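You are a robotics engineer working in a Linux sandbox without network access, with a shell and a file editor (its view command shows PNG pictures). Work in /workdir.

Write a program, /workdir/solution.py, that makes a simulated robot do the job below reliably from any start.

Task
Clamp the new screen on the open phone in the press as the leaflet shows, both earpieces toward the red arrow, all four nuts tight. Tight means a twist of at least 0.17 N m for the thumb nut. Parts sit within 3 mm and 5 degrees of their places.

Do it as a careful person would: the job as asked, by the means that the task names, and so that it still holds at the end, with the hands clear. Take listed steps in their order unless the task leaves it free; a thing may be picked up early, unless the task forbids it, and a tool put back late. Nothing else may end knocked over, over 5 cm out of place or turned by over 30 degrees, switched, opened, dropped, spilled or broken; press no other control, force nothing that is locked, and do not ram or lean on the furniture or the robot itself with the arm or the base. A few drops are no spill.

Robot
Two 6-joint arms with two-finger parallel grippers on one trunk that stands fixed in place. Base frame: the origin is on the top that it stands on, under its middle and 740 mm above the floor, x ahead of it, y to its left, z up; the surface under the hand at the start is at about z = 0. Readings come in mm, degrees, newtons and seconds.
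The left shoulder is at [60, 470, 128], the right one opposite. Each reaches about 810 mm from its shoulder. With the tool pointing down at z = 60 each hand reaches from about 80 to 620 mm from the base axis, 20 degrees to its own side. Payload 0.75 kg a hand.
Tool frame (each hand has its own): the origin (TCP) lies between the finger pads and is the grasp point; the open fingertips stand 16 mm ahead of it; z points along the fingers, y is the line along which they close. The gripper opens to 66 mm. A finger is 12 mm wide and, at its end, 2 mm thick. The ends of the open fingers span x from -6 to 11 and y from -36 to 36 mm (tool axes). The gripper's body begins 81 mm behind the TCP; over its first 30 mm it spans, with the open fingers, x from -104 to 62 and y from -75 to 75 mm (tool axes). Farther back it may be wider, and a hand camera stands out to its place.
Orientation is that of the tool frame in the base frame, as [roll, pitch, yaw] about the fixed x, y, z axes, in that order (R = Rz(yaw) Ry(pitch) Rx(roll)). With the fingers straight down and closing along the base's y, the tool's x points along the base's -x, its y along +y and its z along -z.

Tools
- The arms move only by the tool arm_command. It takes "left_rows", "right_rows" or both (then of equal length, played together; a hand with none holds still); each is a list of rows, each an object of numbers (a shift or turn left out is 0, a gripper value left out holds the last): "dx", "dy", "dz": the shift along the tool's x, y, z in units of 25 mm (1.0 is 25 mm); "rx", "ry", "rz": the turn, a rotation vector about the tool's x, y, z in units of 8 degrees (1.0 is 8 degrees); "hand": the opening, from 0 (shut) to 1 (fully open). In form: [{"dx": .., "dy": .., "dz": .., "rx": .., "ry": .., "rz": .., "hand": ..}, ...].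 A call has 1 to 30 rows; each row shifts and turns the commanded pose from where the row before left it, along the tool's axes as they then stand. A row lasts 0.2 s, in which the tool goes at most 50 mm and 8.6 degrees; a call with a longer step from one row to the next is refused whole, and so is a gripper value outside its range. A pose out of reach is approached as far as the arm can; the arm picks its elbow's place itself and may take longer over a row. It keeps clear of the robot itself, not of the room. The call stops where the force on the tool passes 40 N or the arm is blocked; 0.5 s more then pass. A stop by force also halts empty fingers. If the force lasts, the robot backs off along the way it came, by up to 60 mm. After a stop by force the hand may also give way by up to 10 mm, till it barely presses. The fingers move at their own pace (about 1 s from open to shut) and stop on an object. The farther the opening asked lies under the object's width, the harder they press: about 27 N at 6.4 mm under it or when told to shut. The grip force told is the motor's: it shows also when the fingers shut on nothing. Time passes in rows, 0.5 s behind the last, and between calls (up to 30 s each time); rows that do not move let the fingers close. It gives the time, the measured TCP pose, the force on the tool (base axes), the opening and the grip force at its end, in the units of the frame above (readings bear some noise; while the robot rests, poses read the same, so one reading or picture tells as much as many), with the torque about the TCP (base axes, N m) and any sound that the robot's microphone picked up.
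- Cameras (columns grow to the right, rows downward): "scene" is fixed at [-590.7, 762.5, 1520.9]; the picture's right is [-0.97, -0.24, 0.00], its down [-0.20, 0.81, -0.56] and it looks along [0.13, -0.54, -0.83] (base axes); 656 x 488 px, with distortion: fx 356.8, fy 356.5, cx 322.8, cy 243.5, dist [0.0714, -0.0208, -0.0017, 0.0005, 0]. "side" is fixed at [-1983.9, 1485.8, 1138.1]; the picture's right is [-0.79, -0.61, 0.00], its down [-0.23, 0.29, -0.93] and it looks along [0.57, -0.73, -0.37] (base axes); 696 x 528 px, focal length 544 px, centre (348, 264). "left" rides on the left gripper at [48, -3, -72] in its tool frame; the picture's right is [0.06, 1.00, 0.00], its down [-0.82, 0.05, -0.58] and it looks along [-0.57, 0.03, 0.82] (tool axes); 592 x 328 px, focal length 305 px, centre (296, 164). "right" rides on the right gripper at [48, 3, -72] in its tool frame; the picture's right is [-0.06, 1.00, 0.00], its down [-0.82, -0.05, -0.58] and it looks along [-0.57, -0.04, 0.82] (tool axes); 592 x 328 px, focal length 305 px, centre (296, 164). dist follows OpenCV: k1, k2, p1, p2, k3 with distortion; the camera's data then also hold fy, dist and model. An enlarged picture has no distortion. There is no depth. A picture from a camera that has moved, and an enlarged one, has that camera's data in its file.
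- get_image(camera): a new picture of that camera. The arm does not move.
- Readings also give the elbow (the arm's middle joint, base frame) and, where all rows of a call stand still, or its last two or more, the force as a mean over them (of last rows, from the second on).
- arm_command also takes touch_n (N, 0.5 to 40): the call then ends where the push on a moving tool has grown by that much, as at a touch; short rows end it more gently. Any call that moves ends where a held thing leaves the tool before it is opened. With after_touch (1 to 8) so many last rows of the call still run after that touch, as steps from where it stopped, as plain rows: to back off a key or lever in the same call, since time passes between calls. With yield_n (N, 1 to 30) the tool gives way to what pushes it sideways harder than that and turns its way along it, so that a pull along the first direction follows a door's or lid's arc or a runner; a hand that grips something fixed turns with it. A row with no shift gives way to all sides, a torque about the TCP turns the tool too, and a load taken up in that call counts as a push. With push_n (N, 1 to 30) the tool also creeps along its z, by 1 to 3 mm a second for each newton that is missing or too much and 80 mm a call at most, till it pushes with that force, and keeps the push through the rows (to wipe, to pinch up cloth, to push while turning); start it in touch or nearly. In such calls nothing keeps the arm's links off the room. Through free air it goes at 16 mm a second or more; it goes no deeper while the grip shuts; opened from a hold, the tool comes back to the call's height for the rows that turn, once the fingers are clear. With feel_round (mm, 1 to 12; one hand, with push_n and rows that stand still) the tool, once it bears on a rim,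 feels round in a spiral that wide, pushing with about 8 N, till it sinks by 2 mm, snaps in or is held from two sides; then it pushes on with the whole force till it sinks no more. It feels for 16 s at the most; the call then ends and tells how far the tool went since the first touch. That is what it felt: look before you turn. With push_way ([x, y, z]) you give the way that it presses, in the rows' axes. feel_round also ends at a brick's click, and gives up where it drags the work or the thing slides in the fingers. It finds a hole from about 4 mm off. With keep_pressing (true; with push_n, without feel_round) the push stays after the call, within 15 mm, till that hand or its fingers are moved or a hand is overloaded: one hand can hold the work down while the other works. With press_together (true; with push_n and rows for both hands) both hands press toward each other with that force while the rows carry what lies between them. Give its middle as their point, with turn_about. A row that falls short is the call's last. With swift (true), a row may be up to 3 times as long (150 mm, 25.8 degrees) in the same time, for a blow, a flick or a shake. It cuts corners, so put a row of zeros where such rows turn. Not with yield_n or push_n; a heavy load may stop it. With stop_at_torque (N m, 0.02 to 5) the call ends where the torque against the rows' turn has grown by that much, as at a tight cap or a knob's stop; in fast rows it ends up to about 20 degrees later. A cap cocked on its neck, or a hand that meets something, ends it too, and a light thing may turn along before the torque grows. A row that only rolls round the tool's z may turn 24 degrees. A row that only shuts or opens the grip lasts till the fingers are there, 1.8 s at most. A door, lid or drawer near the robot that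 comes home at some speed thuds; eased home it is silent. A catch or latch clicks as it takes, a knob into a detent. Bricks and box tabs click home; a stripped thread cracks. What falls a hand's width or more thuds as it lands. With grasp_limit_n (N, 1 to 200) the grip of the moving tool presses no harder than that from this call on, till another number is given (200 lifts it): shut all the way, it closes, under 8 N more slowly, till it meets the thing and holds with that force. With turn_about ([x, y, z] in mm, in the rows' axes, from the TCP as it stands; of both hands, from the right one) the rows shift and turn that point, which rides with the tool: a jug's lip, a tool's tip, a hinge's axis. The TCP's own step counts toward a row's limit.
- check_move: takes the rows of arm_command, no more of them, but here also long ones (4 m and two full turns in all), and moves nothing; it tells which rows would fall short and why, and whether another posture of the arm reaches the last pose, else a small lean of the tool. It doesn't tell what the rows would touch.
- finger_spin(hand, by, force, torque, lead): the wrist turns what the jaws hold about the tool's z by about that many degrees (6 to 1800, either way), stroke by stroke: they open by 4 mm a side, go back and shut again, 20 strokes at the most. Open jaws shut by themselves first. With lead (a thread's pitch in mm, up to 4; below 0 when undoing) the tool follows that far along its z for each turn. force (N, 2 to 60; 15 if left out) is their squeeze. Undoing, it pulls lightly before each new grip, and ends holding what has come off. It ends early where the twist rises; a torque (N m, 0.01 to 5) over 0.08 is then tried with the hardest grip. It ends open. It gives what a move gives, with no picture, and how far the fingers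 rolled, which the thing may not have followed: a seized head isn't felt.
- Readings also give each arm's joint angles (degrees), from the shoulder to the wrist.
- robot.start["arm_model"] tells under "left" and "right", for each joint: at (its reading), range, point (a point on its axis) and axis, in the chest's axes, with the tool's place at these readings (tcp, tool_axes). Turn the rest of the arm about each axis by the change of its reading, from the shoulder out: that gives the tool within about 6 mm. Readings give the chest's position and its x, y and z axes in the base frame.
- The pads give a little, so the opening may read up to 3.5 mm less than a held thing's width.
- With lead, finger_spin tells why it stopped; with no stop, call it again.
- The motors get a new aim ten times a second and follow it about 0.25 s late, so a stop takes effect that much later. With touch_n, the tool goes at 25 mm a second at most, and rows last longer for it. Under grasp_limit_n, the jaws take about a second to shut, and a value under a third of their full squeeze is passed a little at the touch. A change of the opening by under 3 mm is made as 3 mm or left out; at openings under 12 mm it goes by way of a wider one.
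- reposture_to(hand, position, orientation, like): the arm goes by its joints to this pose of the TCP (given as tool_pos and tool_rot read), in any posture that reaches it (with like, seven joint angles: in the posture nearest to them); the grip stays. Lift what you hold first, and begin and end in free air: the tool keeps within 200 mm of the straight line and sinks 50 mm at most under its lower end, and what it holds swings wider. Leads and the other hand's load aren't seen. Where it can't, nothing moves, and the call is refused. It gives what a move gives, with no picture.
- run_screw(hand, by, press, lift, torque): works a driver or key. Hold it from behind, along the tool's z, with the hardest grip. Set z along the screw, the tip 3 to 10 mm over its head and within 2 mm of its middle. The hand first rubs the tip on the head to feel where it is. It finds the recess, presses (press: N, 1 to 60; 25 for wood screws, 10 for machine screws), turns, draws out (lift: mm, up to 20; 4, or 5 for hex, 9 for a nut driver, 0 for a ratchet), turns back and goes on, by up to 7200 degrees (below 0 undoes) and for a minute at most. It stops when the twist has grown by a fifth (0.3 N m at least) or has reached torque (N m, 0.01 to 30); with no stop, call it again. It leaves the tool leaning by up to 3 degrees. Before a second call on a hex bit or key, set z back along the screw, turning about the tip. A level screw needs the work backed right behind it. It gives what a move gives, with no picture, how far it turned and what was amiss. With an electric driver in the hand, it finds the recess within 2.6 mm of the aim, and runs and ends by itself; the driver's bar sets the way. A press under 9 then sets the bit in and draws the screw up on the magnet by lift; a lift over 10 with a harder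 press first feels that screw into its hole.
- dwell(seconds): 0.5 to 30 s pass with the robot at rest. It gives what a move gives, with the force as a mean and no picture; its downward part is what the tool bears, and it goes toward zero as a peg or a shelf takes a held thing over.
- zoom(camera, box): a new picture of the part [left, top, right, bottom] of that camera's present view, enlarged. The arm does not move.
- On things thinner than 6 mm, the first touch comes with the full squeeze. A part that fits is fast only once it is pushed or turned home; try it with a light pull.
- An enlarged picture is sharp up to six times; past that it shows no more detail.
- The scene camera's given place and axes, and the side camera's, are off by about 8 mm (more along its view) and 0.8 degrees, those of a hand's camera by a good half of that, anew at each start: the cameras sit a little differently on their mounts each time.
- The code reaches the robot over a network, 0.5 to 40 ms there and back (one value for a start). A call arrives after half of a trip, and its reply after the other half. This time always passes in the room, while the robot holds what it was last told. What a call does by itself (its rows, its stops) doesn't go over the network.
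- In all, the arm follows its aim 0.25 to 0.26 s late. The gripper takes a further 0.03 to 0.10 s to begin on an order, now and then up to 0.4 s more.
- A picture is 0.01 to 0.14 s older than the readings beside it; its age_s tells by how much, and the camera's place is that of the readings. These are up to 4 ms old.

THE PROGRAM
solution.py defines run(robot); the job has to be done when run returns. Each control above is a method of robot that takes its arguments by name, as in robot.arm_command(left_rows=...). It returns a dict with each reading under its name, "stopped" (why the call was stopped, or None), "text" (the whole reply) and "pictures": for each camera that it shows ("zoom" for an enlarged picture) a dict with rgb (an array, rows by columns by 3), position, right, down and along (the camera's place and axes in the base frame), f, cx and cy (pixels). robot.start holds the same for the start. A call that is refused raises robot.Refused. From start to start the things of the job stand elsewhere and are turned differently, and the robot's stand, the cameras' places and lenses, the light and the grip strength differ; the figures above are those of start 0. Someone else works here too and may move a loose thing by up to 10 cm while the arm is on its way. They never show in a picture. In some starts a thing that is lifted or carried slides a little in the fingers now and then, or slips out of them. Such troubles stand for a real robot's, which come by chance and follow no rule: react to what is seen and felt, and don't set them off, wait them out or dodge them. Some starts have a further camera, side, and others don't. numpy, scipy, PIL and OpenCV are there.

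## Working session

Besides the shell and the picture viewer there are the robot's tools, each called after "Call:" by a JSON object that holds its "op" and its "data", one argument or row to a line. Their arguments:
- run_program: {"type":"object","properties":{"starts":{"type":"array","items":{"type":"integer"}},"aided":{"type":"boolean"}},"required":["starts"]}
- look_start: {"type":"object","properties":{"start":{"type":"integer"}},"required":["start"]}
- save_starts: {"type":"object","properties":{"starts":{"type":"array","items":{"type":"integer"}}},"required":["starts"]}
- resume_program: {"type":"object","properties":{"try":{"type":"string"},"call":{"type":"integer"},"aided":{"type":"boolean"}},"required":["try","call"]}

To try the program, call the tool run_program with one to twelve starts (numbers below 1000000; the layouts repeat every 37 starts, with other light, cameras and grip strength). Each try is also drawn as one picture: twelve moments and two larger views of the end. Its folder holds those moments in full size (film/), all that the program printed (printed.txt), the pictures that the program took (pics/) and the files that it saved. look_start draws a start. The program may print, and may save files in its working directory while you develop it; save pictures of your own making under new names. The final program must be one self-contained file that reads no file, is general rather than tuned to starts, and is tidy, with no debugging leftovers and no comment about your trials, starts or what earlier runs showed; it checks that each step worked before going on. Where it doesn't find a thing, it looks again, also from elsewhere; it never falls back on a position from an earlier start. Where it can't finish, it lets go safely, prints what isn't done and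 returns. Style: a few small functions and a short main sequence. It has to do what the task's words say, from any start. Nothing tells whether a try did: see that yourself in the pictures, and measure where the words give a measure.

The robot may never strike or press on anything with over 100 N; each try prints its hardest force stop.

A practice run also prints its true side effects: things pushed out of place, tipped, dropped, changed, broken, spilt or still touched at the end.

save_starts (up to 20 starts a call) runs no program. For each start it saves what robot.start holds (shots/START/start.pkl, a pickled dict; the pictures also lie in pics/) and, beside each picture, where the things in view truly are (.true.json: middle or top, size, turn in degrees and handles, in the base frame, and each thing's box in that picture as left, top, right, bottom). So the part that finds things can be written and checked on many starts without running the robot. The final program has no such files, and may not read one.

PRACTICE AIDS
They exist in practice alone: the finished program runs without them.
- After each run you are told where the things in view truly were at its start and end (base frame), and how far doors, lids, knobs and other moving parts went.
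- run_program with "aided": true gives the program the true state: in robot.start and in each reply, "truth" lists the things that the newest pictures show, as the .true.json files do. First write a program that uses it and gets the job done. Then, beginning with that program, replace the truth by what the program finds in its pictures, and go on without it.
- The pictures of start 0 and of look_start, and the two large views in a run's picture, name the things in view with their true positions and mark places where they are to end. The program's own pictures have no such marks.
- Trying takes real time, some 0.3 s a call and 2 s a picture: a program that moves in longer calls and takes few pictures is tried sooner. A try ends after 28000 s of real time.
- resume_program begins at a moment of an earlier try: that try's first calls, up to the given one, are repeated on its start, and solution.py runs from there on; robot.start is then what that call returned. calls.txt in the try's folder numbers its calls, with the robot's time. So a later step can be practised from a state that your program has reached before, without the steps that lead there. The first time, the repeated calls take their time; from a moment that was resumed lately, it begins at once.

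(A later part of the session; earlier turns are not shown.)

```bash
cd /workdir/dev; cat src/55_search.py src/60_bench.py src/65_stock.py src/66_survey.py
```

```text
# ---------------------------------------------------------------- searching pictures for things

CELL, DIRECTIONS = 2.5, 24
GROUND = np.stack(np.meshgrid(np.arange(-40, 700, CELL), np.arange(-660, 560, CELL), [0.], indexing='ij'), -1)[:, :, 0]


def sharpness(view, points):
    """How well a view shows these points of a level plane."""
    rays = points - view.pose[:3, 3]
    return (view.shows(view.project(points)) & (rays @ view.pose[:3, 2] > 20)) * -rays[..., 2] / (rays ** 2).sum(-1)


class Chart:
    """The colour steps in one level plane, each cell as the two sharpest views show it."""

    def __init__(self, views, height):
        self.views, self.height, self.responses = views, height, {}
        points, weights, slopes = GROUND + height * UP, [], []
        for view in views:
            blur = max(CELL * view.f / (view.pose[2, 3] - height) / 3, .5)
            image = 2 * np.sqrt(sample(cv2.GaussianBlur(view.rgb, (0, 0), blur), view.project(points)) + 20)
            weights.append(cv2.erode(sharpness(view, points).astype(np.float32), np.ones((3, 3))))
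            slopes.append(np.moveaxis(np.gradient(image, axis=(0, 1)), -1, 1))
        order = np.argsort(weights, 0)[:-3:-1]
        self.slopes = np.take_along_axis(np.stack(slopes, 2), order[None, None], 2)
        weights = np.take_along_axis(np.array(weights), order, 0) ** 2
        self.weights = weights / (weights.sum(0) + 1e-12)

    def response(self, direction, tint):
        """Where edges with this outward direction and colour step lie, from 0 to 1."""
        if (direction, *tint) not in self.responses:
            across, along = np.tensordot(np.float32(about(2, direction * 360 / DIRECTIONS).T[:2, :2]), self.slopes, 1)
            step = np.tensordot(np.float32(tint), across, 1) if tint.any() else abs(across).mean(0)
            step = np.clip(step - abs(along).mean(0), 0, None)
            self.responses[(direction, *tint)] = np.pad(cv2.dilate((self.weights * step / (step + .35)).sum(0), np.ones((2, 2))), 100)
        return self.responses[(direction, *tint)]

    def spots(self, shape, sweep, count):
        """The likeliest places of a shape, turned by up to sweep degrees: pairs of score and pose."""
        rows = shape(1e4 * UP + 1)
        rows = rows[::1 + len(rows) // 80]
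        best, yaws = np.zeros((2,) + GROUND.shape[:2], np.float32)
        for yaw in np.arange(0, sweep, np.degrees(2 * CELL / norm(rows[:, :2], axis=1).max())):
            cells = (rows[:, :3] @ about(2, yaw).T / CELL + 100).round().astype(int)
            directions = ((np.degrees(np.arctan2(rows[:, 7], rows[:, 6])) + yaw) * DIRECTIONS / 360).round() % DIRECTIONS
            score = sum(self.response(direction, tint)[i:i + len(GROUND), j:j + GROUND.shape[1]]
                        for (i, j, _), direction, tint in zip(cells, directions, rows[:, 9:])) / len(rows)
            yaws[score > best], best = yaw, np.maximum(best, score)
        peaks = np.argwhere(best == cv2.dilate(best, np.ones((9, 9))))
        peaks = peaks[np.argsort(-best[tuple(peaks.T)])[:count]]
        return [(best[i, j], flat(*GROUND[i, j, :2] - CELL / 2, self.height, yaws[i, j])) for i, j in peaks]


# ---------------------------------------------------------------- planning

CRUISE = 100  # nothing that travels hangs lower than this
PITCHES = (0, -8, 8, -16, 16, -24, 24, -32, 32, -45, 45, -55, 55)


Move = collections.namedtuple('Move', 'arm grip opening target')


def grip_of(kind, pitch, bite, shift=0):
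    """The tool's pose in the frame of a thing that it grips."""
    middle = 0 if kind is NUT and not pitch else PAD_MIDDLE
    return flat(shift, 0, -kind.hold) @ DOWN @ pose(turn=(0, pitch, 0)) @ flat(-middle, 0, bite - TIP)


class Bench:
    """The arms and all that stands around them."""

    def __init__(self, robot):
        self.robot = robot
        self.arms = [Arm(robot, side) for side in ('right', 'left')]
        self.press, self.studs, self.things, self.surveys = None, [], [], 0
        self.hints, self.ghosts = [], []  # where parts may stand, and finds that a close look did not bear out
        self.fixtures = [Thing(TABLE, flat()), post(0, 0, 52, 50), post(0, 0, 36, 100), post(0, 0, 26, 600)]
        for arm in self.arms:
            x, y, _ = arm.links.shoulder
            self.fixtures += [post(x, y, 109, 20), post(x, y, 67, 170)]
            arm.home = flat(x + 260, y, 230) @ DOWN

    def loose(self, kind):
        return [thing for thing in self.things if thing.kind is kind and not thing.seated]

    def missing(self, kind):
        return kind.count - sum(thing.kind is kind for thing in self.things)

    def nearest(self, frame):
        return min(self.arms, key=lambda arm: norm(arm.links.shoulder - frame[:3, 3]))

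    def vacant(self, place, kind=NUT):
        return not any(thing.kind is kind and thing.seated and apart(thing.pose, place) < 5 for thing in self.things)

    def tall(self):
        return [thing for thing in self.obstacles() if thing.kind is not TABLE and thing.points()[:, 2].max() > CRUISE - 10]

    def obstacles(self, but=None):
        return [thing for thing in self.fixtures + self.things if thing is not but and not any(thing is arm.load for arm in self.arms)]

    def strain(self, arm, tools):
        """How awkward poses are for an arm (infinite out of reach)."""
        q = arm.joints_for(tools)
        tilt = np.degrees(np.arccos(np.clip(-tools[..., 2, 2], -1, 1)))
        cost = tilt / 8 + abs(q[..., 5]) / 90 + np.maximum(50 - q[..., 2], 0) / 12
        return np.where(arm.reaches(tools) & (tilt < 60) & (abs(tools[..., 2, 1]) < .3), cost, np.inf)

    def best_pose(self, arm, tools, lift, opening, obstacles):
        """Cost and index of the best among poses that the hand comes down to from lift mm above."""
        costs = np.maximum(self.strain(arm, tools), self.strain(arm, raised(tools, lift)))
        points, best = hand_points(opening), (np.inf, 0)
        for index in np.argsort(costs):
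            if costs[index] >= best[0]:
                break
            hand = apply(tools[index], points)
            if clearance(hand, obstacles) > .7:
                best = min(best, (costs[index] + max(7 - clearance(hand + 6 * UP, obstacles), 0) / 2, index))
        return best

    def plan(self, thing, targets, lift, arms, upright=False):
        """The best move that carries a thing to one of these targets, or None.  upright: with the tool along its z."""
        kind, obstacles, width, best = thing.kind, self.obstacles(thing), thing.kind.size[1], (np.inf, None)
        lean = max(lean_of(thing.pose), lean_of(targets[0]))
        pitches = [0] if upright else PITCHES if lean < 15 else sorted(range(-174, 181, 6), key=abs)
        shifts = (0, 12, -12, 24, -24) if kind.size[0] > 50 else [0]
        sets = [kind.turns] if len(kind.turns) > 1 else [kind.turns, kind.turns @ flat(yaw=180)]
        for shallow, gap, shift, pitch, arm, turns in itertools.product((0, 1.5, 3, 5, 8, 11), (6, 3.5), shifts, pitches, arms, sets):
            cost = abs(shift) / 5 + shallow / 3 + (6 - gap) / 3
            if cost + (abs(pitch) / 4 if lean < 15 else 0) >= best[0] or shallow > kind.bite + 2.5:
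                continue
            grip, opening = grip_of(kind, pitch, kind.bite - shallow, shift), min(width + 2 * gap, FULL_OPENING)
            places = (targets[:, None] @ turns).reshape(-1, 4, 4)
            if cost + self.strain(arm, places @ grip).min() >= best[0]:
                continue
            take, i = self.best_pose(arm, thing.pose @ turns @ grip, min(lift, 15), opening, obstacles)
            if cost + take < best[0]:
                put, j = self.best_pose(arm, places @ grip, lift, width + 6, obstacles)
                if cost + take + put < best[0]:
                    best = cost + take + put, Move(arm, turns[i] @ grip, opening, places[j] @ inv(turns[i]))
        return best[1]

    def plan_aside(self, thing, arms):
        """The best move that sets a thing down in a free place near the press, as upright as it can, or None."""
        kind, spots = thing.kind, lattice((110, -420, 10), (410, 300, 10), 20)[::2]
        room = np.min([other.distance(spots) for other in self.obstacles(thing) if other.kind is not TABLE], 0)
        spots = spots[(room > norm(kind.size[:2]) / 2 + 22) & (norm(spots - thing.middle, axis=1) > 35)] * [1, 1, 0]
        shoulder = self.nearest(next((stud for stud in self.studs if self.vacant(stud)), self.press) if kind is NUT else self.press).links.shoulder
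        spots = spots[np.argsort(np.maximum(norm(spots - shoulder, axis=1), 500) + norm(spots - thing.middle, axis=1) / 4)]
        roll = 90 if lean_of(thing.pose) > 115 else 0
        height = (kind.size[1] - .8 if roll else kind.size[2]) / 2
        for batch in np.array_split(spots[:80], 8):
            targets = [pose(spot + height * UP) @ kind.lying(roll, yaw) @ kind.turns[0]
                       for spot in batch for yaw in range(0, 360 if roll else 180 if kind.size[0] > 50 else 1, 30)]
            move = targets and self.plan(thing, np.array(targets), 15, arms)
            if move:
                return move

    # ------------------------------------------------------------ moving about

    def outline(self, arm, opening=None):
        """Points of the hand and its load, in the tool's frame."""
        points = hand_points(max(opening or 0, arm.opening))
        return np.vstack([points, Thing(arm.load.kind, arm.hold).points()]) if arm.load else points

    def travel(self, arm, goal, opening=None):
        """Go up, across and down to a pose; the other arm makes room first."""
        for other in self.arms:
            if other is not arm and apart(other.tool, other.home) > 30:
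                self.cross(other, other.home)
        self.cross(arm, goal, opening)

    def cross(self, arm, goal, opening=None):
        points, tall = self.outline(arm, opening), self.tall()
        start, end = (arm.leaned(raised(tool, max(CRUISE - apply(tool, points)[:, 2].min(), 0))) for tool in (arm.tool, goal))
        if start[2, 3] > arm.tool[2, 3] + 3:
            arm.glide(start, 20)
        hubs = [pose(arm.links.shoulder * [1, .55, 0] + [190, 0, max(tool[2, 3], 160)] - tool[:3, 3]) @ tool for tool in (start, end)]
        courses = [sum((arm.course(a, b) for a, b in zip(stops, stops[1:])), [])
                   for stops in ([start, end], [start, hubs[0], end], [start, hubs[1], end], [start, *hubs, end])]
        rooms = [min(clearance(apply(arm.tool_at(q), points), tall) for q in course) for course in courses[:1]]
        if rooms[0] < 15:
            rooms += [min(clearance(apply(arm.tool_at(q), points), tall) for q in course) - 3 for course in courses[1:]]
            log('   rooms', np.array(rooms))
        if not (arm.follow(courses[np.argmax(rooms)], opening) and (end is goal or arm.glide(goal, 15))):
            raise Trouble('the %s arm was stopped on its way' % arm.side)

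    def vantages(self, arm, point, distance=190):
        cases = itertools.product(range(-150, 151, 30), (0, -15, 15, -30), (0,))
        tools = np.array([vantage(arm, point, bearing(arm, point) + yaw, pitch, roll, distance) for yaw, pitch, roll in cases])
        points, obstacles = self.outline(arm, FULL_OPENING), self.obstacles()
        return np.array([tool for tool in tools[arm.reaches(tools)] if clearance(apply(tool, points), obstacles) > 10])


# ---------------------------------------------------------------- taking stock

LEVELS = [((10, 21), (3, 3, .7, .3, .3, 3), True),  # chart heights and doubt for parts that rest level,
          (range(10, 90, 11), (4, 4, 4, 8, 8, 4), False)]  # and for those that lean or have fallen


def best_views(bench, views, point):
    """The three views that show a point best."""
    sharp, tall = np.array([sharpness(view, point[None])[0] for view in views]), bench.tall()
    seeing = (views[i] for i in np.argsort(-sharp) if sharp[i])
    return list(itertools.islice((view for view in seeing if clearance(np.linspace(point, view.pose[:3, 3], 40), tall) > 0), 3))


def block(views, thing, others, within=60):
    """Tell the views what may hide a part of this thing."""
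    near = [other for other in others if other.kind is not TABLE and other.distance(thing.points()).min() < within]
    for view in views:
        view.blockers = near


def overlaps(thing, others, depth):
    """Whether a thing reaches this deep into another one, or another's middle lies in it."""
    points = thing.points(-thing.kind.radius / 3)
    return any(other.distance(points).min() < -depth or thing.distance(other.middle) < 0
               or other.distance(thing.middle) < 1 for other in others)


def examine(bench, thing, guesses, views, doubt):
    """The best fit of a thing's shape from these guesses."""
    block(views, thing, [other for other in bench.obstacles(thing) if other.kind is not STUD or thing.kind is not NUT], 40)
    return max((Fit(thing.kind.shape, guess, views, doubt) for guess in guesses), key=lambda fit: fit.merit)


def support(things, point):
    """The height of the topmost of these things at a place."""
    return max(TRAY_RESTS if thing.kind is TRAY else thing.pose[2, 3] for thing in things
               if thing.distance(np.r_[point[:2], thing.pose[2, 3]]) < 3)


def admit(bench, kind, candidates, views, doubt, solid):
    """Add the best of some candidates, pairs of score and pose, to the things that are known."""
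    rated = []
    for score, frame in candidates:
        seeing = best_views(bench, views, Thing(kind, frame).middle)
        if seeing:
            fit = examine(bench, Thing(kind, frame), [frame, frame @ flat(yaw=180)][:1 + (len(kind.turns) == 1)], seeing, doubt)
            doubts = sum(ghost.kind is kind and apart(ghost.pose, fit.pose) < 10 for ghost in bench.ghosts)
            rated.append((score + fit.merit - .2 * doubts, Thing(kind, fit.pose), score))
        if len(rated) > 2 * kind.count + 3:
            break
    for rating, thing, score in sorted(rated, key=lambda pair: -pair[0]):
        log('   candidate', kind.name, thing.pose[:3, 3].round(), round(lean_of(thing.pose)), round(rating, 2), round(score, 2), overlaps(thing, solid + bench.things, 3))
        if bench.missing(kind) and rating > (1.1 if kind is NUT else 1.25) and not overlaps(thing, solid + bench.things, 3):
            bench.things.append(thing)


def candidates(bench, kind, charts, resting):
    """The likeliest free places in some charts."""
    height = kind.size.min()
    lying = flat(z=-height / 2) @ kind.lying(90 if kind is PIN else 0)
    sweep = 1 if kind is NUT else 360 / min(len(kind.turns), 2)
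    spots = [spot for chart in charts for spot in chart.spots(placed(kind.shape, lying), sweep, 50)]
    grounds = bench.fixtures + [thing for thing in bench.things if thing.seated or kind is NUT]
    for score, frame in sorted(spots, key=lambda spot: -spot[0]):
        drop = frame[2, 3] - height - support(grounds, frame[:3, 3]) if resting else 0
        frame = raised(frame, -drop) @ lying
        if abs(drop) < 9 and not overlaps(Thing(kind, frame), bench.obstacles(), 4):
            yield score, frame


def take_stock(bench, views):
    """Find the loose parts: first where they were last known, then all over the bench."""
    known = [(.55, thing) for thing in bench.things if not thing.seated] + [(.75, thing) for thing in bench.hints]
    bench.things = [thing for thing in bench.things if thing.seated]
    chart = functools.cache(lambda height: Chart(views, height))
    for kind in PARTS:
        admit(bench, kind, [(score, thing.pose) for score, thing in known if thing.kind is kind], views, (2, 2, 1, .5, .5, 3), [])
    for (heights, doubt, resting), kind in itertools.product(LEVELS, PARTS):
        if bench.missing(kind):
            admit(bench, kind, candidates(bench, kind, map(chart, heights), resting), views, doubt, bench.fixtures)
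    log('STOCK', [(t.kind.name[-4:], *t.middle.round().astype(int).tolist(), round(lean_of(t.pose))) for t in bench.things if not t.seated and t.kind is not PIN], 'missing', [k.name for k in PARTS if bench.missing(k)])
    DATA.append(('stock', [pack(v) for v in views] if bench.surveys > 1 else None, [(t.kind.name, t.pose, t.seated) for t in bench.things]))


def find_fixtures(views, known):
    """The leaflet, the tray and the rack."""
    chart, found = Chart(views, 10), []
    for kind, shape, sweep in ((LEAFLET, LEAFLET_FOOT, 360), (TRAY, TRAY.shape, 180), (RACK, RACK.shape, 180)):
        spot = next(spot for _, spot in chart.spots(shape, sweep, 50) if clearance(spot[None, :3, 3], known + found) > 5)
        fit = Fit(shape, spot, views, (4, 4, 4, .1, .1, 2))
        log('  fixture', kind.name, twist(inv(known[0].pose) @ fit.pose).round(), round(fit.merit, 2))
        if fit.merit < .3:
            raise Trouble('the %s is not to be seen' % kind.name)
        frame = flat(*fit.pose[:2, 3], kind.size[2], yaw_of(fit.pose))
        found.append(Thing(kind, frame @ LEAFLET_SLOPE if kind is LEAFLET else frame))
    return found


# ---------------------------------------------------------------- looking around

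SURVEY_SHIFTS = np.array([[0, 0, 0], [-35, -70, 0], [25, 70, 0], [-60, 50, -20], [20, -30, -20]])


def look_around(bench):
    """Pictures of the whole bench: each hand rolls its camera round above one half, each time from elsewhere."""
    views, shift = [], SURVEY_SHIFTS[bench.surveys % len(SURVEY_SHIFTS)]
    bench.surveys += 1
    for arm in bench.arms:
        side = np.sign(arm.links.shoulder[1])
        place = np.array([270, 220 * side - 50, 240]) + shift
        for yaw in (150, 90, 30, -30, -90, -150):
            bench.travel(arm, flat(*place, bearing(arm, place) - side * yaw) @ DOWN, FULL_OPENING)
            views.append(arm.picture())
    return views


def search_press(views):
    """The press's pose as the best of these views shows it, or None."""
    fits = [sight(press_shape, spot @ flat(yaw=yaw), view, (12, 12, 8, 3, 3, 3))[0] for view in views
            for _, spot in Chart([view], PRESS_TOP).spots(press_shape, 360, 2) for yaw in (0, 180)]
    best = max(fits, key=lambda fit: fit.count * fit.match)
    return best.pose if best.match > .7 and best.count > 60 else None


def calibrate_on_press(bench, press, survey):
    """Look at the press from many sides with each hand, and calibrate by that; returns the press's pose."""
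    views, fingers = {arm: [] for arm in bench.arms}, {}
    for arm in bench.arms[::-1]:
        for number, tool in enumerate(calibration_poses(arm, press)):
            if number:
                arm.glide(tool)
            else:
                bench.travel(arm, tool)
            views[arm].append(arm.picture())
        fingers[arm] = sight_fingers(views[arm] + [view for view in survey if view.arm is arm])
    for attempt in range(3):
        sightings = {arm: [seen for view in views[arm] for seen in [sight_press(view, press)] if seen] for arm in bench.arms}
        log('sightings', [len(seen) for seen in sightings.values()], [f is not None for f in fingers.values()])
        for arm in bench.arms:
            if len(sightings[arm]) < 3:
                finds = ((view, search_press([view])) for view in views[arm])
                sightings[arm] = [seen for view, at in finds if at is not None for seen in [sight_press(view, at)] if seen]
        if min(map(len, sightings.values())) < (6 if attempt == 2 else 1):
            raise Trouble('the press is not seen well enough')
        press, close = calibrate(press, sightings, fingers), sum(views.values(), [])
        for view in close + survey:
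            view.place()
        press = max(press, press @ flat(yaw=180), key=lambda at: Fit(press_shape, at, close, [.5] * 6, [3, 2], False).count)
    KEEP.update(sv=[pack(v) for v in survey], cv=[pack(v) for v in close], press=press, cal={a.side: (a.offsets, a.mount, a.base) for a in bench.arms})
    return press


def stud_frame(bench, top):
    """The top of a stud, leaned by the degree or two that the nearer arm needs to reach a nut on it."""
    frame = bench.nearest(top).leaned(pose(top[:3, 3] + 24 * UP) @ DOWN) @ inv(DOWN)
    frame[:3, 3] = top[:3, 3]
    return frame


def get_bearings(bench):
    """Find the press, calibrate the arms on it, and find all else."""
    survey = look_around(bench)
    rough = search_press(survey)
    if rough is None:
        raise Trouble('the press is not to be seen')
    press = calibrate_on_press(bench, flat(*rough[:2, 3], PRESS_TOP, yaw_of(rough)), survey)
    fixtures = [Thing(PRESS, press)] + [Thing(STUD, press @ flat(*at, STUD_HEIGHT)) for at in STUDS]
    fixtures += find_fixtures(survey, fixtures)
    bench.press, bench.fixtures = press, bench.fixtures + fixtures
    bench.studs = [stud_frame(bench, thing.pose) for thing in fixtures if thing.kind is STUD]
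    bench.hints = ([Thing(PIN, fixtures[-1].pose @ flat(*at)) for at in RACK_HOLES]
                   + [Thing(PIN, press @ flat(*at, PIN_HEIGHT)) for at in HOLES])
    take_stock(bench, survey)
    if any(map(bench.missing, PARTS)):
        take_stock(bench, survey + look_around(bench))
    return True
```

```bash
cd /workdir/dev; cat src/70_handling.py src/75_nuts.py src/80_job.py
```

```text
# ---------------------------------------------------------------- taking things up and setting them down

PADS = flat(PAD_MIDDLE, 0, 10)  # a held thing pivots about this point of the tool
NUDGES = [(0, 0), (0, 0), (.8, 0), (-.8, 0), (0, .8), (0, -.8), (1.2, 1.2), (-1.2, -1.2)]


def refit(bench, thing, views, shift, tilt, others=()):
    """Correct a thing's pose by these views; False if they do not show it there.  others: further guesses."""
    doubt = (shift, shift, shift, tilt, tilt, 10 if thing.kind is NUT else tilt)
    fit = examine(bench, thing, [thing.pose, *others], views, doubt)
    log('  refit', thing.kind.name, twist(inv(thing.pose) @ fit.pose).round(1), 'z', fit.pose[2, 3].round(1), 'lean', round(lean_of(fit.pose)), round(fit.match, 2), round(fit.worst, 2), int(fit.count))
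    DATA.append(('refit', thing.kind.name, thing.pose, fit.pose, doubt, [pack(view) for view in views], names(views[0].blockers), fit.merit))
    rivals = [other for other in bench.things if other is not thing]
    if fit.merit > .55 and fit.worst > .42 and not overlaps(Thing(thing.kind, fit.pose), rivals, 4):
        thing.pose = fit.pose
    return thing.pose is fit.pose


def identify(bench, thing, view):
    """Find out just how a thing lies that is known only roughly; False if it is not there."""
    kind, middle = thing.kind, pose(thing.middle)
    if kind is not NUT:
        return refit(bench, thing, [view], 4, 3) or refit(bench, thing, [view], 6, 10)
    flipped = middle @ kind.lying(180)
    if refit(bench, thing, [view], 3.5, 3, [middle @ kind.lying(), flipped]) and thing_matches(thing, view):
        return True
    return refit(bench, thing, [view], 4, 12, [raised(middle, 4) @ kind.lying(roll, yaw)
                                               for roll in (30, 60, 90, 120, 150) for yaw in range(0, 360, 30)])


def thing_matches(thing, view):
    return Fit(thing.kind.shape, thing.pose, [view], [.1] * 6, [2], False).match > .78


def look_over(bench, arm, thing, tool):
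    """Look closely at a thing and its neighbours, from near a pose of the tool; returns the view."""
    vantages = bench.vantages(arm, thing.middle)
    if not len(vantages):
        raise Trouble('the %s cannot be looked at' % thing.kind.name)
    nearness = abs(arm.joints_for(vantages) - arm.joints_for(tool)) @ [1, 1, 1, 1, 1, .5]
    for vantage_point in vantages[np.argsort(nearness)[[0, min(5, len(vantages) - 1)]]]:
        bench.travel(arm, vantage_point, FULL_OPENING)
        view = arm.close_up(thing.points(30))
        if identify(bench, thing, view):
            for other in bench.things:
                if other is not thing and not other.seated and other.kind is NUT and thing.distance(other.middle) < 35:
                    identify(bench, other, view)
            return view
    bench.ghosts.append(thing)
    raise Trouble('the %s is not where it was' % thing.kind.name)


def check_grip(arm, kind):
    if not -4.5 < arm.opening - kind.size[1] < 2.5:
        raise Trouble('the fingers do not hold the %s' % kind.name)


def refit_hold(bench, arm):
    """Correct where the load sits in the fingers; returns how far it has pivoted."""
    kind, shape = arm.load.kind, arm.load.kind.shape
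    check_grip(arm, kind)
    if kind in (BED, PAD):
        shape = slab_shape(RED if kind is BED else GREEN, arm.opening + .4)
    held = Thing(kind, arm.tool @ arm.hold)
    view = arm.close_up(held.points(6))
    block([view], held, bench.obstacles(), 20)
    for wide in (1, 3):
        doubt = np.array([2.5 * wide, .6, 1.5 * wide, 1, 5 * wide, 8 if kind is NUT else 1.5])
        fit = Fit(placed(shape, inv(PADS) @ arm.hold), view.tool @ PADS, [view], doubt)
        change = inv(view.tool @ PADS) @ fit.pose
        log('  hold', twist(change).round(1), round(fit.match, 2), int(fit.count), 'opening', arm.opening)
        DATA.append(('hold', kind.name, held.pose, fit.pose @ inv(PADS) @ arm.hold, None, [pack(view)], names(view.blockers), fit.merit))
        if fit.match > .6 and fit.count > 13:
            arm.hold = PADS @ change @ inv(PADS) @ arm.hold
            return twist(change)[4]
    return 0


def pick_up(bench, thing, move, view):
    arm, kind = move.arm, thing.kind
    bench.travel(arm, arm.leaned(raised(thing.pose @ move.grip, 32)), move.opening)
    if not refit(bench, thing, [view, arm.close_up(thing.points(8))], 1.5, 1.5):
        raise Trouble('the %s is no longer where it was' % kind.name)
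    tool = thing.pose @ move.grip
    arm.hover(raised(tool, min(thing.points()[:, 2].max() - apply(tool, TIP * UP)[2] + 4, 24)), .9)
    if not arm.sink(tool, 9):
        raise Trouble('the fingers do not get down beside the %s' % kind.name)
    arm.set_fingers(0)
    log('  shut', arm.opening, arm.tool[:3, 3] - tool[:3, 3], arm.reply[arm.side + '_finger_force'])
    check_grip(arm, kind)
    slip = twist(inv(arm.tool) @ tool) * [1, 0, 1, 0, 1, 0]
    arm.load, arm.hold = thing, pose(slip[:3], slip[3:]) @ inv(move.grip)
    arm.rise(15)


def lower_into(bench, arm, target, gates=()):
    """Bring the load down to its place.  gates: how high above that its underside enters something narrow."""
    kind, top, shift = arm.load.kind, max([*gates, 2]), np.zeros(3)
    foot = -kind.size[2] * UP
    bench.travel(arm, arm.leaned(raised(target @ inv(arm.hold), top + 13)))
    for nudge in NUDGES:
        refit_hold(bench, arm)
        goal = pose(shift + [*nudge, 0]) @ target @ inv(arm.hold)
        if not arm.reaches(goal):
            break
        arm.hover(raised(goal, top + 3.5), .45 if gates else 1.5, apply(arm.hold, foot))
        for gate in gates:
            sunk, pivot = arm.sink(raised(goal, max(gate - 5, 0))), refit_hold(bench, arm)
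            log('  gate', gate, sunk, apply(inv(target) @ arm.tool @ arm.hold, foot) - foot)
            if not sunk or abs(pivot) > 3:
                break
        else:
            arm.sink(raised(goal, -2))
            if arm.tool[2, 3] < goal[2, 3] + 3.5 or not gates:
                return
        if kind.size[0] > 100 and abs(pivot) > 3 and gate != top:
            shift = shift - np.sign(pivot) * 1.2 * unit(arm.tool[:3, 0] * [1, 1, 0])
        arm.rise(goal[2, 3] + top + 9 - arm.tool[2, 3])
    raise Trouble('the %s does not go into its place' % kind.name)


def let_go(arm):
    """Open the fingers and draw the hand clear."""
    if arm.load:
        arm.load.pose, arm.load = arm.tool @ arm.hold, None
    arm.set_fingers(arm.opening + 10)
    arm.rise(14)
    arm.glide(arm.leaned(raised(arm.tool, 38)), 15, FULL_OPENING)


def put_aside(bench, thing):
    """Move a thing to a free place, where it is easy to take; False if it cannot be gripped."""
    move = bench.plan_aside(thing, bench.arms)
    if not move:
        return False
    log('ASIDE', thing.kind.name, move.arm.side, thing.middle.round(), round(lean_of(thing.pose)), move.arm.reply['clock'])
    view = look_over(bench, move.arm, thing, thing.pose @ move.grip)
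    move = bench.plan_aside(thing, [move.arm])
    if move and not riders(bench, thing):
        log('  grip', twist(move.grip @ DOWN).round(), move.opening, 'to', twist(move.target).round())
        pick_up(bench, thing, move, view)
        lower_into(bench, move.arm, move.target)
        let_go(move.arm)
    return True


def neighbours(bench, thing, within):
    """The loose things near a thing, nearest first."""
    gaps = {other: thing.distance(other.points(-other.kind.radius / 4)).min() for other in bench.things
            if other is not thing and not other.seated}
    return sorted((other for other in gaps if gaps[other] < within), key=gaps.get)


def riders(bench, thing):
    """The things that lie on a thing or lean on it."""
    return [other for other in neighbours(bench, thing, 3.5) if apply(inv(thing.pose), other.middle)[2] > 1 and other.middle[2] > thing.middle[2] + 3]


# ---------------------------------------------------------------- turning the nuts

THREAD_PITCH, NUT_OPENING = 1, 42
SNUG, TIGHT = .2, .27  # N m: where a fast stroke stops, and the reading that is past the twist asked for


def roll_range(bench, arm, nut):
    """Between which angles the last joint can roll, from where it is, with the hand above a nut."""
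    low, high = arm.links.limits[:, 5] + [14, -10]
    q, points, tall = arm.joints_for(raised(arm.tool, nut.pose[2, 3] + 6 - arm.tool[2, 3])), hand_points(NUT_OPENING), bench.tall()
    blocked = [roll for roll in np.arange(low, high, 10) if clearance(apply(arm.tool_at(np.r_[q[:5], roll]), points), tall) < 5]
    return (max([low] + [roll + 10 for roll in blocked if roll < q[5]]),
            min([high] + [roll - 10 for roll in blocked if roll >= q[5]]))


def turn_nut(arm, nut, degrees, **limits):
    """False if the twist stopped the turn."""
    before = arm.q[5]
    free = arm.roll(degrees, **limits)
    turned = arm.q[5] - before
    nut.pose = nut.pose @ flat(z=-THREAD_PITCH * turned / 360, yaw=-turned)
    log('   turn %.0f' % turned, free, 'q6 %.0f' % arm.q[5], 'tq', arm.reply[arm.side + '_ft_torque'][2], 'op', arm.opening, (inv(nut.pose) @ arm.tool @ flat(z=6.4))[:3, 3].round(1), arm.reply[arm.side + '_contact_force'], arm.reply['clock'])
    return free


def regrip(arm, nut, low):
    """Open the fingers, roll them back and shut them on two flats of the nut."""
    tools = nut.pose @ NUT.turns @ grip_of(NUT, 0, NUT.bite)
    rolls = arm.joints_for(tools)[:, 5]
    first = np.where(rolls > low, rolls, np.inf).argmin()
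    arm.set_fingers(NUT_OPENING)
    arm.roll(rolls[first] - arm.q[5])
    arm.hover(tools[first], 1.1)
    arm.set_fingers(0)
    check_grip(arm, NUT)


def resists(arm, nut):
    """Turn a nut on in small steps; True once it bears the full twist over two of them."""
    twists = [0]
    while len(twists) < 11 and min(twists[-2:]) < TIGHT:
        turn_nut(arm, nut, 5)
        twists.append(arm.reply[arm.side + '_ft_torque'][2])
    return min(twists[-2:]) >= TIGHT


def look_at_nut(bench, arm, nut):
    """See how high a nut sits on its stud and how it is turned."""
    stud = min(bench.studs, key=lambda stud: apart(stud, nut.pose))
    if not (refit(bench, nut, [arm.close_up(nut.points(10))], 2, 1.5) and apart(nut.pose, stud) < 4):
        nut.seated = False
        raise Trouble('a nut is not on its stud')
    ray = arm.tool[:3] @ arm.mount[:, 3] - nut.pose[:3, 3]
    log('  nut', (nut.pose - stud)[:3, 3], 'yaw %.1f' % (yaw_of(nut.pose) % 30), 'ray', ray.round())
    nut.pose = on_axis(stud, nut.pose)


def screw(bench, nut, strokes, tighten):
    """Turn a nut by some strokes, or till it is tight; returns how far it went, or None if it isn't tight."""
    move = bench.plan(nut, nut.pose[None], 4, bench.arms, True)
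    if not move:
        raise Trouble('a nut is out of reach')
    arm = move.arm
    log('SCREW', arm.side, nut.pose[:3, 3].round(1), tighten, arm.reply['clock'])
    bench.travel(arm, arm.leaned(raised(nut.pose @ move.grip, 22)), NUT_OPENING)
    look_at_nut(bench, arm, nut)
    arm.glide(raised(nut.pose @ move.grip, 12), 5)
    (low, high), start, snug, travel = roll_range(bench, arm, nut), nut.pose[2, 3], tighten, None
    for _ in range(strokes):
        regrip(arm, nut, low)
        if snug and resists(arm, nut):
            travel = (start - nut.pose[2, 3]) / THREAD_PITCH * 360
            break
        snug = not turn_nut(arm, nut, high - arm.q[5], stop_at_torque=SNUG)
    let_go(arm)
    log('SCREWED', travel, low, high)
    look_at_nut(bench, arm, nut)
    return travel


def tighten_nuts(bench):
    """Tighten the nuts crosswise; True if none of them had any way left to go."""
    nuts = [thing for thing in bench.things if thing.kind is NUT and thing.seated]
    places = [apply(inv(bench.press), nut.middle) for nut in nuts]
    order = sorted(range(len(nuts)), key=lambda i: (places[i][0] * places[i][1] > 0, places[i][0] > 0))
    travels = [screw(bench, nuts[i], 12, True) for i in order]
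    return len(nuts) == NUT.count and all(travel is not None and travel < 45 for travel in travels)


# ---------------------------------------------------------------- the job

def assembly(press, studs):
    """The leaflet's steps: each kind of part with its places and its gates (see lower_into)."""
    steps, height = [(PIN, [press @ flat(*at, PIN_HEIGHT) for at in HOLES], [12])], 0
    for kind in (BED, PHONE, SCREEN, PAD, PLATE):
        steps.append((kind, [press @ flat(z=height + kind.size[2])], [STUD_HEIGHT - height, PIN_HEIGHT - height]))
        height += kind.size[2]
    steps.append((BAR, [press @ flat(x, 0, height + BAR.size[2], 90) for x, _ in STUDS[::2]], [STUD_HEIGHT - height]))
    steps.append((NUT, [stud @ flat(z=NUT.size[2] - 2.6) for stud in studs], [2.6]))
    return steps


def sits_at(thing, place):
    """Whether a thing is seen to sit in a place; if so, it counts as seated there."""
    kind = thing.kind
    errors = [twist(inv(place @ turn) @ thing.pose) for turn in kind.turns]
    x, y, z, *tilt, yaw = min(errors, key=lambda error: abs(error[5]))
    log('  sits', kind.name, np.round([x, y, z, *tilt, yaw], 1))
    if kind in (PIN, NUT):
        thing.seated = np.hypot(x, y) < 3 and -9 < z < 3 and norm(tilt) < 7
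    else:
        thing.seated = np.hypot(x, y) < 4 and abs(z) < 3.2 and norm([*tilt, yaw]) < 2.8
    if thing.seated:
        thing.pose = on_axis(place, thing.pose) if kind is NUT else place
    return thing.seated


def make_way(bench, thing):
    """Move what keeps a thing from being carried to its place: what lies on it, itself, or its neighbours."""
    if not any(put_aside(bench, other) for other in riders(bench, thing) or [thing] + neighbours(bench, thing, 40)):
        raise Trouble('the %s cannot be gripped' % thing.kind.name)


def install(bench, kind, places, gates):
    """Do the next thing toward filling these places; True once they are all filled."""
    free = np.array([place for place in places if bench.vacant(place, kind)])
    if not len(free):
        return True
    things = sorted(bench.loose(kind), key=lambda thing: (lean_of(thing.pose) > 15, apart(thing.pose, bench.press)))
    if not things:
        raise Trouble('a %s is not to be seen' % kind.name)
    plan = functools.partial(bench.plan, targets=free, lift=gates[0] + 3.5, upright=kind is NUT)
    moves = ((thing, plan(thing, arms=bench.arms)) for thing in things if not riders(bench, thing))
    thing, move = next((pair for pair in moves if pair[1]), (things[0], None))
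    if not move:
        return make_way(bench, thing)
    arm = move.arm
    log('PICK', kind.name, arm.side, arm.reply['clock'])
    view = look_over(bench, arm, thing, thing.pose @ move.grip)
    if sits_at(thing, min(free, key=lambda place: apart(place, thing.pose))) or riders(bench, thing):
        return False
    move = plan(thing, arms=[arm])
    if not move:
        return False
    log('  grip', twist(move.grip @ DOWN).round(), move.opening, arm.joints_for(thing.pose @ move.grip).round(), arm.joints_for(move.target @ move.grip).round())
    pick_up(bench, thing, move, view)
    lower_into(bench, arm, move.target, gates)
    if kind is NUT:
        thing.pose, arm.load = on_axis(move.target, arm.tool @ arm.hold), None
        turn_nut(arm, thing, roll_range(bench, arm, thing)[1] - arm.q[5], stop_at_torque=SNUG)
    let_go(arm)
    if not (refit(bench, thing, [arm.close_up(thing.points(10))], 2, 2)
            and sits_at(thing, min(free, key=lambda place: apart(place, thing.pose)))):
        raise Trouble('the %s does not sit in its place' % kind.name)
    log('DONE', kind.name, arm.reply['clock'])
    if kind is NUT:
        screw(bench, thing, 4, False)


def clamp(bench, *step):
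    return install(bench, *step) and tighten_nuts(bench)


def free_hands(bench):
    """Put back what a hand still holds, and take the hands clear."""
    for arm in bench.arms:
        arm.bias = np.zeros(6)
        thing, arm.load = arm.load, None
        arm.read(bench.robot.dwell(seconds=1))
        arm.sync()
        if thing and abs(arm.opening - thing.kind.size[1]) < 4.5:
            arm.load = thing
            with contextlib.suppress(Trouble):
                lower_into(bench, arm, thing.pose, [10] if thing.kind is PIN and lean_of(thing.pose) < 15 else [])
        elif thing:
            thing.pose = arm.tool @ arm.hold
        if apart(arm.tool, arm.home) > 30 or arm.opening < 60:
            let_go(arm)
            bench.cross(arm, arm.home, FULL_OPENING)


def persist(bench, step, *details):
    """Repeat a step until it is done; after any trouble, free the hands and take stock anew."""
    troubles = []
    for _ in range(30):
        try:
            if troubles and troubles[-1]:
                free_hands(bench)
                if bench.press is not None:
                    take_stock(bench, look_around(bench))
                troubles.append(None)
            if step(bench, *details):
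                return
        except Trouble as trouble:
            log('TROUBLE', trouble, max(arm.reply['clock'] for arm in bench.arms))
            troubles.append(trouble)
            if sum(map(bool, troubles)) > 7:
                raise
    raise Trouble('a step does not come to an end')


def run(robot):
    bench = Bench(robot)
    try:
        free_hands(bench)
        persist(bench, get_bearings)
        *stack, nuts = assembly(bench.press, bench.studs)
        for step in stack:
            persist(bench, install, *step)
        persist(bench, clamp, *nuts)
        log('FINISHED')
    except Trouble as trouble:
        seated = [thing.kind for thing in bench.things if thing.seated]
        left = [kind.name for kind in PARTS if seated.count(kind) < kind.count]
        print('Not done: %s, as %s.' % (', '.join(left + ['tightening the nuts']), trouble))
    except Exception:
        import traceback; log(traceback.format_exc()); print(traceback.format_exc()[-600:])
    pickle.dump(dict(KEEP, start={k: (v if k != 'pictures' else {c: {x: y for x, y in p.items() if x != 'rgb'} for c, p in v.items()}) for k, v in robot.start.items()}, data=DATA, fixtures=names(bench.fixtures)), open('log.pkl', 'wb'))
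    with contextlib.suppress(Trouble):
        free_hands(bench)
```

```bash
cd /workdir; ls; ls runs | tail -30; ls runs/020_start16 runs/020_start16/film; ls dev/*.png *.png 2>/dev/null | head; ls /tmp/*.png | head -40; cat dev/lib.py dev/mkres.py dev/build.sh dev/ed.py
```

```text
__pycache__
dev
mont.py
pics
runs
shots
solution.py
start0
016_start19
016_start4
016_start6
016_start8
017_start12
018_start0
018_start1
018_start10
018_start11
018_start13
018_start15
018_start17
018_start2
018_start3
018_start5
018_start7
018_start9
019_start0
019_start1
019_start11
019_start13
019_start14
019_start15
019_start16
019_start19
019_start2
019_start5
019_start7
019_start9
020_start16
runs/020_start16:
calls.txt
film
film.png
log.pkl
out.txt
pics
printed.txt
solution.py

runs/020_start16/film:
00_0s.png
01_57s.png
02_111s.png
03_201s.png
04_308s.png
05_472s.png
06_647s.png
07_884s.png
08_1086s.png
09_1336s.png
10_1565s.png
11_1845s.png
/tmp/a.png
import glob,pickle,os,sys,time
_d=os.path.dirname(os.path.abspath(__file__))
for _f in sorted(glob.glob(_d+'/src/*.py')): exec(compile(open(_f).read(),_f,'exec'))
np.set_printoptions(precision=2,suppress=True,linewidth=200)
def draw(view,shape,frame,scale=2,im=None,col=(0,255,0),gamma=.7):
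    if im is None: im=cv2.resize(((view.rgb[...,::-1]/255)**gamma*255).astype(np.uint8),None,fx=scale,fy=scale,interpolation=cv2.INTER_CUBIC)
    if shape is None: return im
    p,uv,n,t=outline_in(view,shape,frame)
    if len(p):
        s,ok=find_edges(view,uv,n,t,2)
        for a,b,c in zip(uv,s,ok): cv2.circle(im,tuple((a*scale-.5).round().astype(int).tolist()),1,col if c and abs(b)<.9 else (0,0,255),-1)
    return im
def sheet(ims,cols,path):
    h=max(i.shape[0] for i in ims);w=max(i.shape[1] for i in ims)
    ims=[cv2.copyMakeBorder(i,0,h-i.shape[0],0,w-i.shape[1],0) for i in ims]
    ims=ims+[np.zeros_like(ims[0])]*(-len(ims)%cols)
    cv2.imwrite(path,np.vstack([np.hstack(ims[i:i+cols]) for i in range(0,len(ims),cols)]))
def rd(r,h):
    t=np.eye(4);t[:3,3]=r[h+'_tool_pos'];t[:3,:3]=Rotation.from_euler('xyz',r[h+'_tool_rot'],degrees=True).as_matrix();return t
class FakeRobot:
    def __init__(s,start): s.start=start
def load(path):
    D=pickle.load(open(path,'rb'));r=FakeRobot(D['start']);A={}
    for s in('left','right'):
        a=A[s]=Arm(r,s)
        if 'cal' in D: a.offsets,a.mount,b=D['cal'][s];a.base=pose(b) if len(b)==3 else b
    def un(p,at=None):
        if p is None:return None
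        a=A[p['side']];a.q=p['q'];a.opening=p['opening'];v=View(a,p)
        return v if at is None else View(a,p,FINEST_SCALE*norm(at-v.pose[:3,3])/p['f'])
    return D,A,un
# usage: mkres.py RUN exp.py  -> builds ../solution.py: src + state of that run + experiment
import sys,pickle,os,numpy as np
D=pickle.load(open(f'../runs/{sys.argv[1]}/log.pkl','rb'))
def plain(x):
    if isinstance(x,np.ndarray):return x.tolist()
    if isinstance(x,dict):return {k:plain(v) for k,v in x.items()}
    if isinstance(x,(list,tuple)):return [plain(v) for v in x]
    return x.item() if isinstance(x,np.generic) else x
st=plain({k:v for k,v in D['start'].items() if k not in('text','truth')})
stock=[d for d in D['data'] if d[0]=='stock'][0][2]
open('res.py','w').write(f'\nSTATE={dict(start=st,cal=plain(D["cal"]),press=plain(D["press"]),fixtures=plain([(f[0],f[3]) for f in D["fixtures"][8:]]),stock=plain(stock))!r}\n'+'''
KN={k.name:k for k in PARTS+[PRESS,STUD,RACK,TRAY,LEAFLET]}
def resumed(robot,done=0):
    """done: how many of the leaflet's steps count as seated"""
    class R:
        start=STATE['start'];Refused=robot.Refused
        def __getattr__(s,n):return getattr(robot,n)
    for p in R.start['pictures'].values():p['rgb']=np.zeros((328,592,3),np.uint8)
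    b=Bench(R());now=robot.dwell(seconds=.5);press=b.press=np.array(STATE['press']);b.surveys=1
    for a in b.arms:
        a.offsets,a.mount,a.base=map(np.array,STATE['cal'][a.side]);a.read(now);a.sync()
    b.fixtures+=[Thing(KN[n],np.array(p)) for n,p in STATE['fixtures']];b.studs=[stud_frame(b,t.pose) for t in b.fixtures if t.kind is STUD]
    steps=assembly(press,b.studs)[:done];kinds=[s[0] for s in steps]
    b.things=[Thing(KN[n],np.array(p)) for n,p,_ in STATE['stock'] if KN[n] not in kinds]
    for k,places,_ in steps:
        for p in places: t=Thing(k,p);t.seated=True;b.things.append(t)
    b.dump=lambda:pickle.dump(dict(start=STATE['start'],data=DATA,press=press,fixtures=names(b.fixtures),cal={a.side:(a.offsets,a.mount,a.base) for a in b.arms}),open('log.pkl','wb'))
    return b
def run(robot):
    b=resumed(robot,DONE)
    try: experiment(b)
    except Exception:
        import traceback;log(traceback.format_exc());print(traceback.format_exc()[-500:])
    b.dump()
'''+open(sys.argv[2]).read())
os.system('./build.sh res.py')
#!/bin/bash
# usage: build.sh [experiment.py]
cd /workdir/dev; cat src/*.py $1 > ../solution.py; python3 -m py_compile ../solution.py && wc -l ../solution.py
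def sub(f,a,b,n=1):
    f=f if '/' in f or not f[0].isdigit() else 'src/'+f
    s=open(f).read();assert a in s,(f,a);assert n==0 or s.count(a)==n,(f,a,s.count(a));open(f,'w').write(s.replace(a,b))
def between(f,a,z,b):
    f='src/'+f;s=open(f).read();i=s.index(a);j=s.index(z,i+1) if z else len(s);open(f,'w').write(s[:i]+b+s[j:])
```

```bash
cd /workdir; ls pics | head -50; ls runs/001*/pics runs/002*/pics 2>/dev/null | head -40; ls shots | head -30; ls start0/pics; cat start0/pics/000_scene.true.json 2>/dev/null | head -c 1500
```

```text
a.png
a0.png
a13.png
a18.png
a2.png
a3.png
a6.png
cl0.png
cl13.png
cl3.png
cz0.png
cz13.png
cz3.png
fr.png
h18.png
h2.png
h6.png
m.png
m0.png
m1.png
m13.png
m2.png
m3.png
sv0.png
sv13.png
sv3.png
runs/002_start0/pics:
000_left.json
000_left.png
000_right.json
000_right.png
000_scene.json
000_scene.png
000_side.json
000_side.png
001_zoom.json
001_zoom.png
002_zoom.json
002_zoom.png
003_zoom.json
003_zoom.png
004_zoom.json
004_zoom.png
005_zoom.json
005_zoom.png
006_zoom.json
006_zoom.png
007_zoom.json
007_zoom.png
0
1
10
11
12
13
14
15
16
17
18
19
2
3
4
5
6
7
8
9
000_left.json
000_left.png
000_right.json
000_right.png
000_scene.json
000_scene.png
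000_side.json
000_side.png
```

```bash
cd /workdir; python3 -c "
from PIL import Image
import glob
for f in sorted(glob.glob('runs/00[1-5]*/pics/*zoom.png'))[:40]: print(f, Image.open(f).size)
"; ls runs | head -20
```

```text
runs/002_start0/pics/001_zoom.png (656, 489)
runs/002_start0/pics/002_zoom.png (656, 489)
runs/002_start0/pics/003_zoom.png (696, 528)
runs/002_start0/pics/004_zoom.png (656, 489)
runs/002_start0/pics/005_zoom.png (656, 489)
runs/002_start0/pics/006_zoom.png (656, 489)
runs/002_start0/pics/007_zoom.png (592, 328)
runs/003_start0/pics/001_zoom.png (696, 528)
runs/003_start0/pics/002_zoom.png (696, 528)
runs/003_start0/pics/003_zoom.png (696, 528)
runs/003_start0/pics/004_zoom.png (696, 528)
runs/003_start0/pics/005_zoom.png (696, 528)
runs/003_start0/pics/006_zoom.png (696, 528)
runs/003_start0/pics/007_zoom.png (696, 528)
runs/003_start0/pics/008_zoom.png (696, 528)
runs/003_start0/pics/009_zoom.png (696, 528)
runs/005_start0/pics/004_zoom.png (592, 328)
runs/005_start0/pics/005_zoom.png (592, 328)
runs/005_start0/pics/009_zoom.png (592, 328)
runs/005_start0/pics/010_zoom.png (592, 328)
runs/005_start0/pics/013_zoom.png (592, 328)
runs/005_start0/pics/014_zoom.png (592, 328)
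runs/005_start0/pics/039_zoom.png (592, 328)
runs/005_start0/pics/040_zoom.png (592, 328)
runs/005_start0/pics/044_zoom.png (592, 328)
runs/005_start0/pics/045_zoom.png (592, 328)
runs/005_start0/pics/048_zoom.png (592, 328)
runs/005_start0/pics/049_zoom.png (592, 328)
runs/005_start17/pics/004_zoom.png (592, 328)
runs/005_start17/pics/005_zoom.png (592, 328)
runs/005_start17/pics/009_zoom.png (592, 328)
runs/005_start17/pics/010_zoom.png (592, 328)
runs/005_start17/pics/013_zoom.png (592, 328)
runs/005_start17/pics/014_zoom.png (592, 328)
runs/005_start17/pics/040_zoom.png (592, 328)
runs/005_start17/pics/041_zoom.png (592, 328)
runs/005_start17/pics/044_zoom.png (592, 328)
runs/005_start17/pics/045_zoom.png (592, 328)
runs/005_start17/pics/049_zoom.png (592, 328)
runs/005_start17/pics/050_zoom.png (592, 328)
002_start0
003_start0
004_start1
005_start0
005_start17
005_start4
005_start9
006_start0
007_start6
008_start6
009_start0
009_start13
009_start17
009_start3
009_start4
009_start9
010_start3
010_start4
011_start3
011_start4
```

```bash
cd /workdir; python3 -c "
from PIL import Image
import glob
fs=sorted(glob.glob('runs/00[23]*/pics/*zoom.png'))+sorted(glob.glob('runs/004*/pics/*zoom.png'))
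W=Image.new('RGB',(6*330,((len(fs)+5)//6)*250))
for i,f in enumerate(fs):
    W.paste(Image.open(f).convert('RGB').resize((330,250)),(i%6*330,i//6*250)); print(i,f)
W.save('/tmp/a.png')"
```

```text
0 runs/002_start0/pics/001_zoom.png
1 runs/002_start0/pics/002_zoom.png
2 runs/002_start0/pics/003_zoom.png
3 runs/002_start0/pics/004_zoom.png
4 runs/002_start0/pics/005_zoom.png
5 runs/002_start0/pics/006_zoom.png
6 runs/002_start0/pics/007_zoom.png
7 runs/003_start0/pics/001_zoom.png
8 runs/003_start0/pics/002_zoom.png
9 runs/003_start0/pics/003_zoom.png
10 runs/003_start0/pics/004_zoom.png
11 runs/003_start0/pics/005_zoom.png
12 runs/003_start0/pics/006_zoom.png
13 runs/003_start0/pics/007_zoom.png
14 runs/003_start0/pics/008_zoom.png
15 runs/003_start0/pics/009_zoom.png
```

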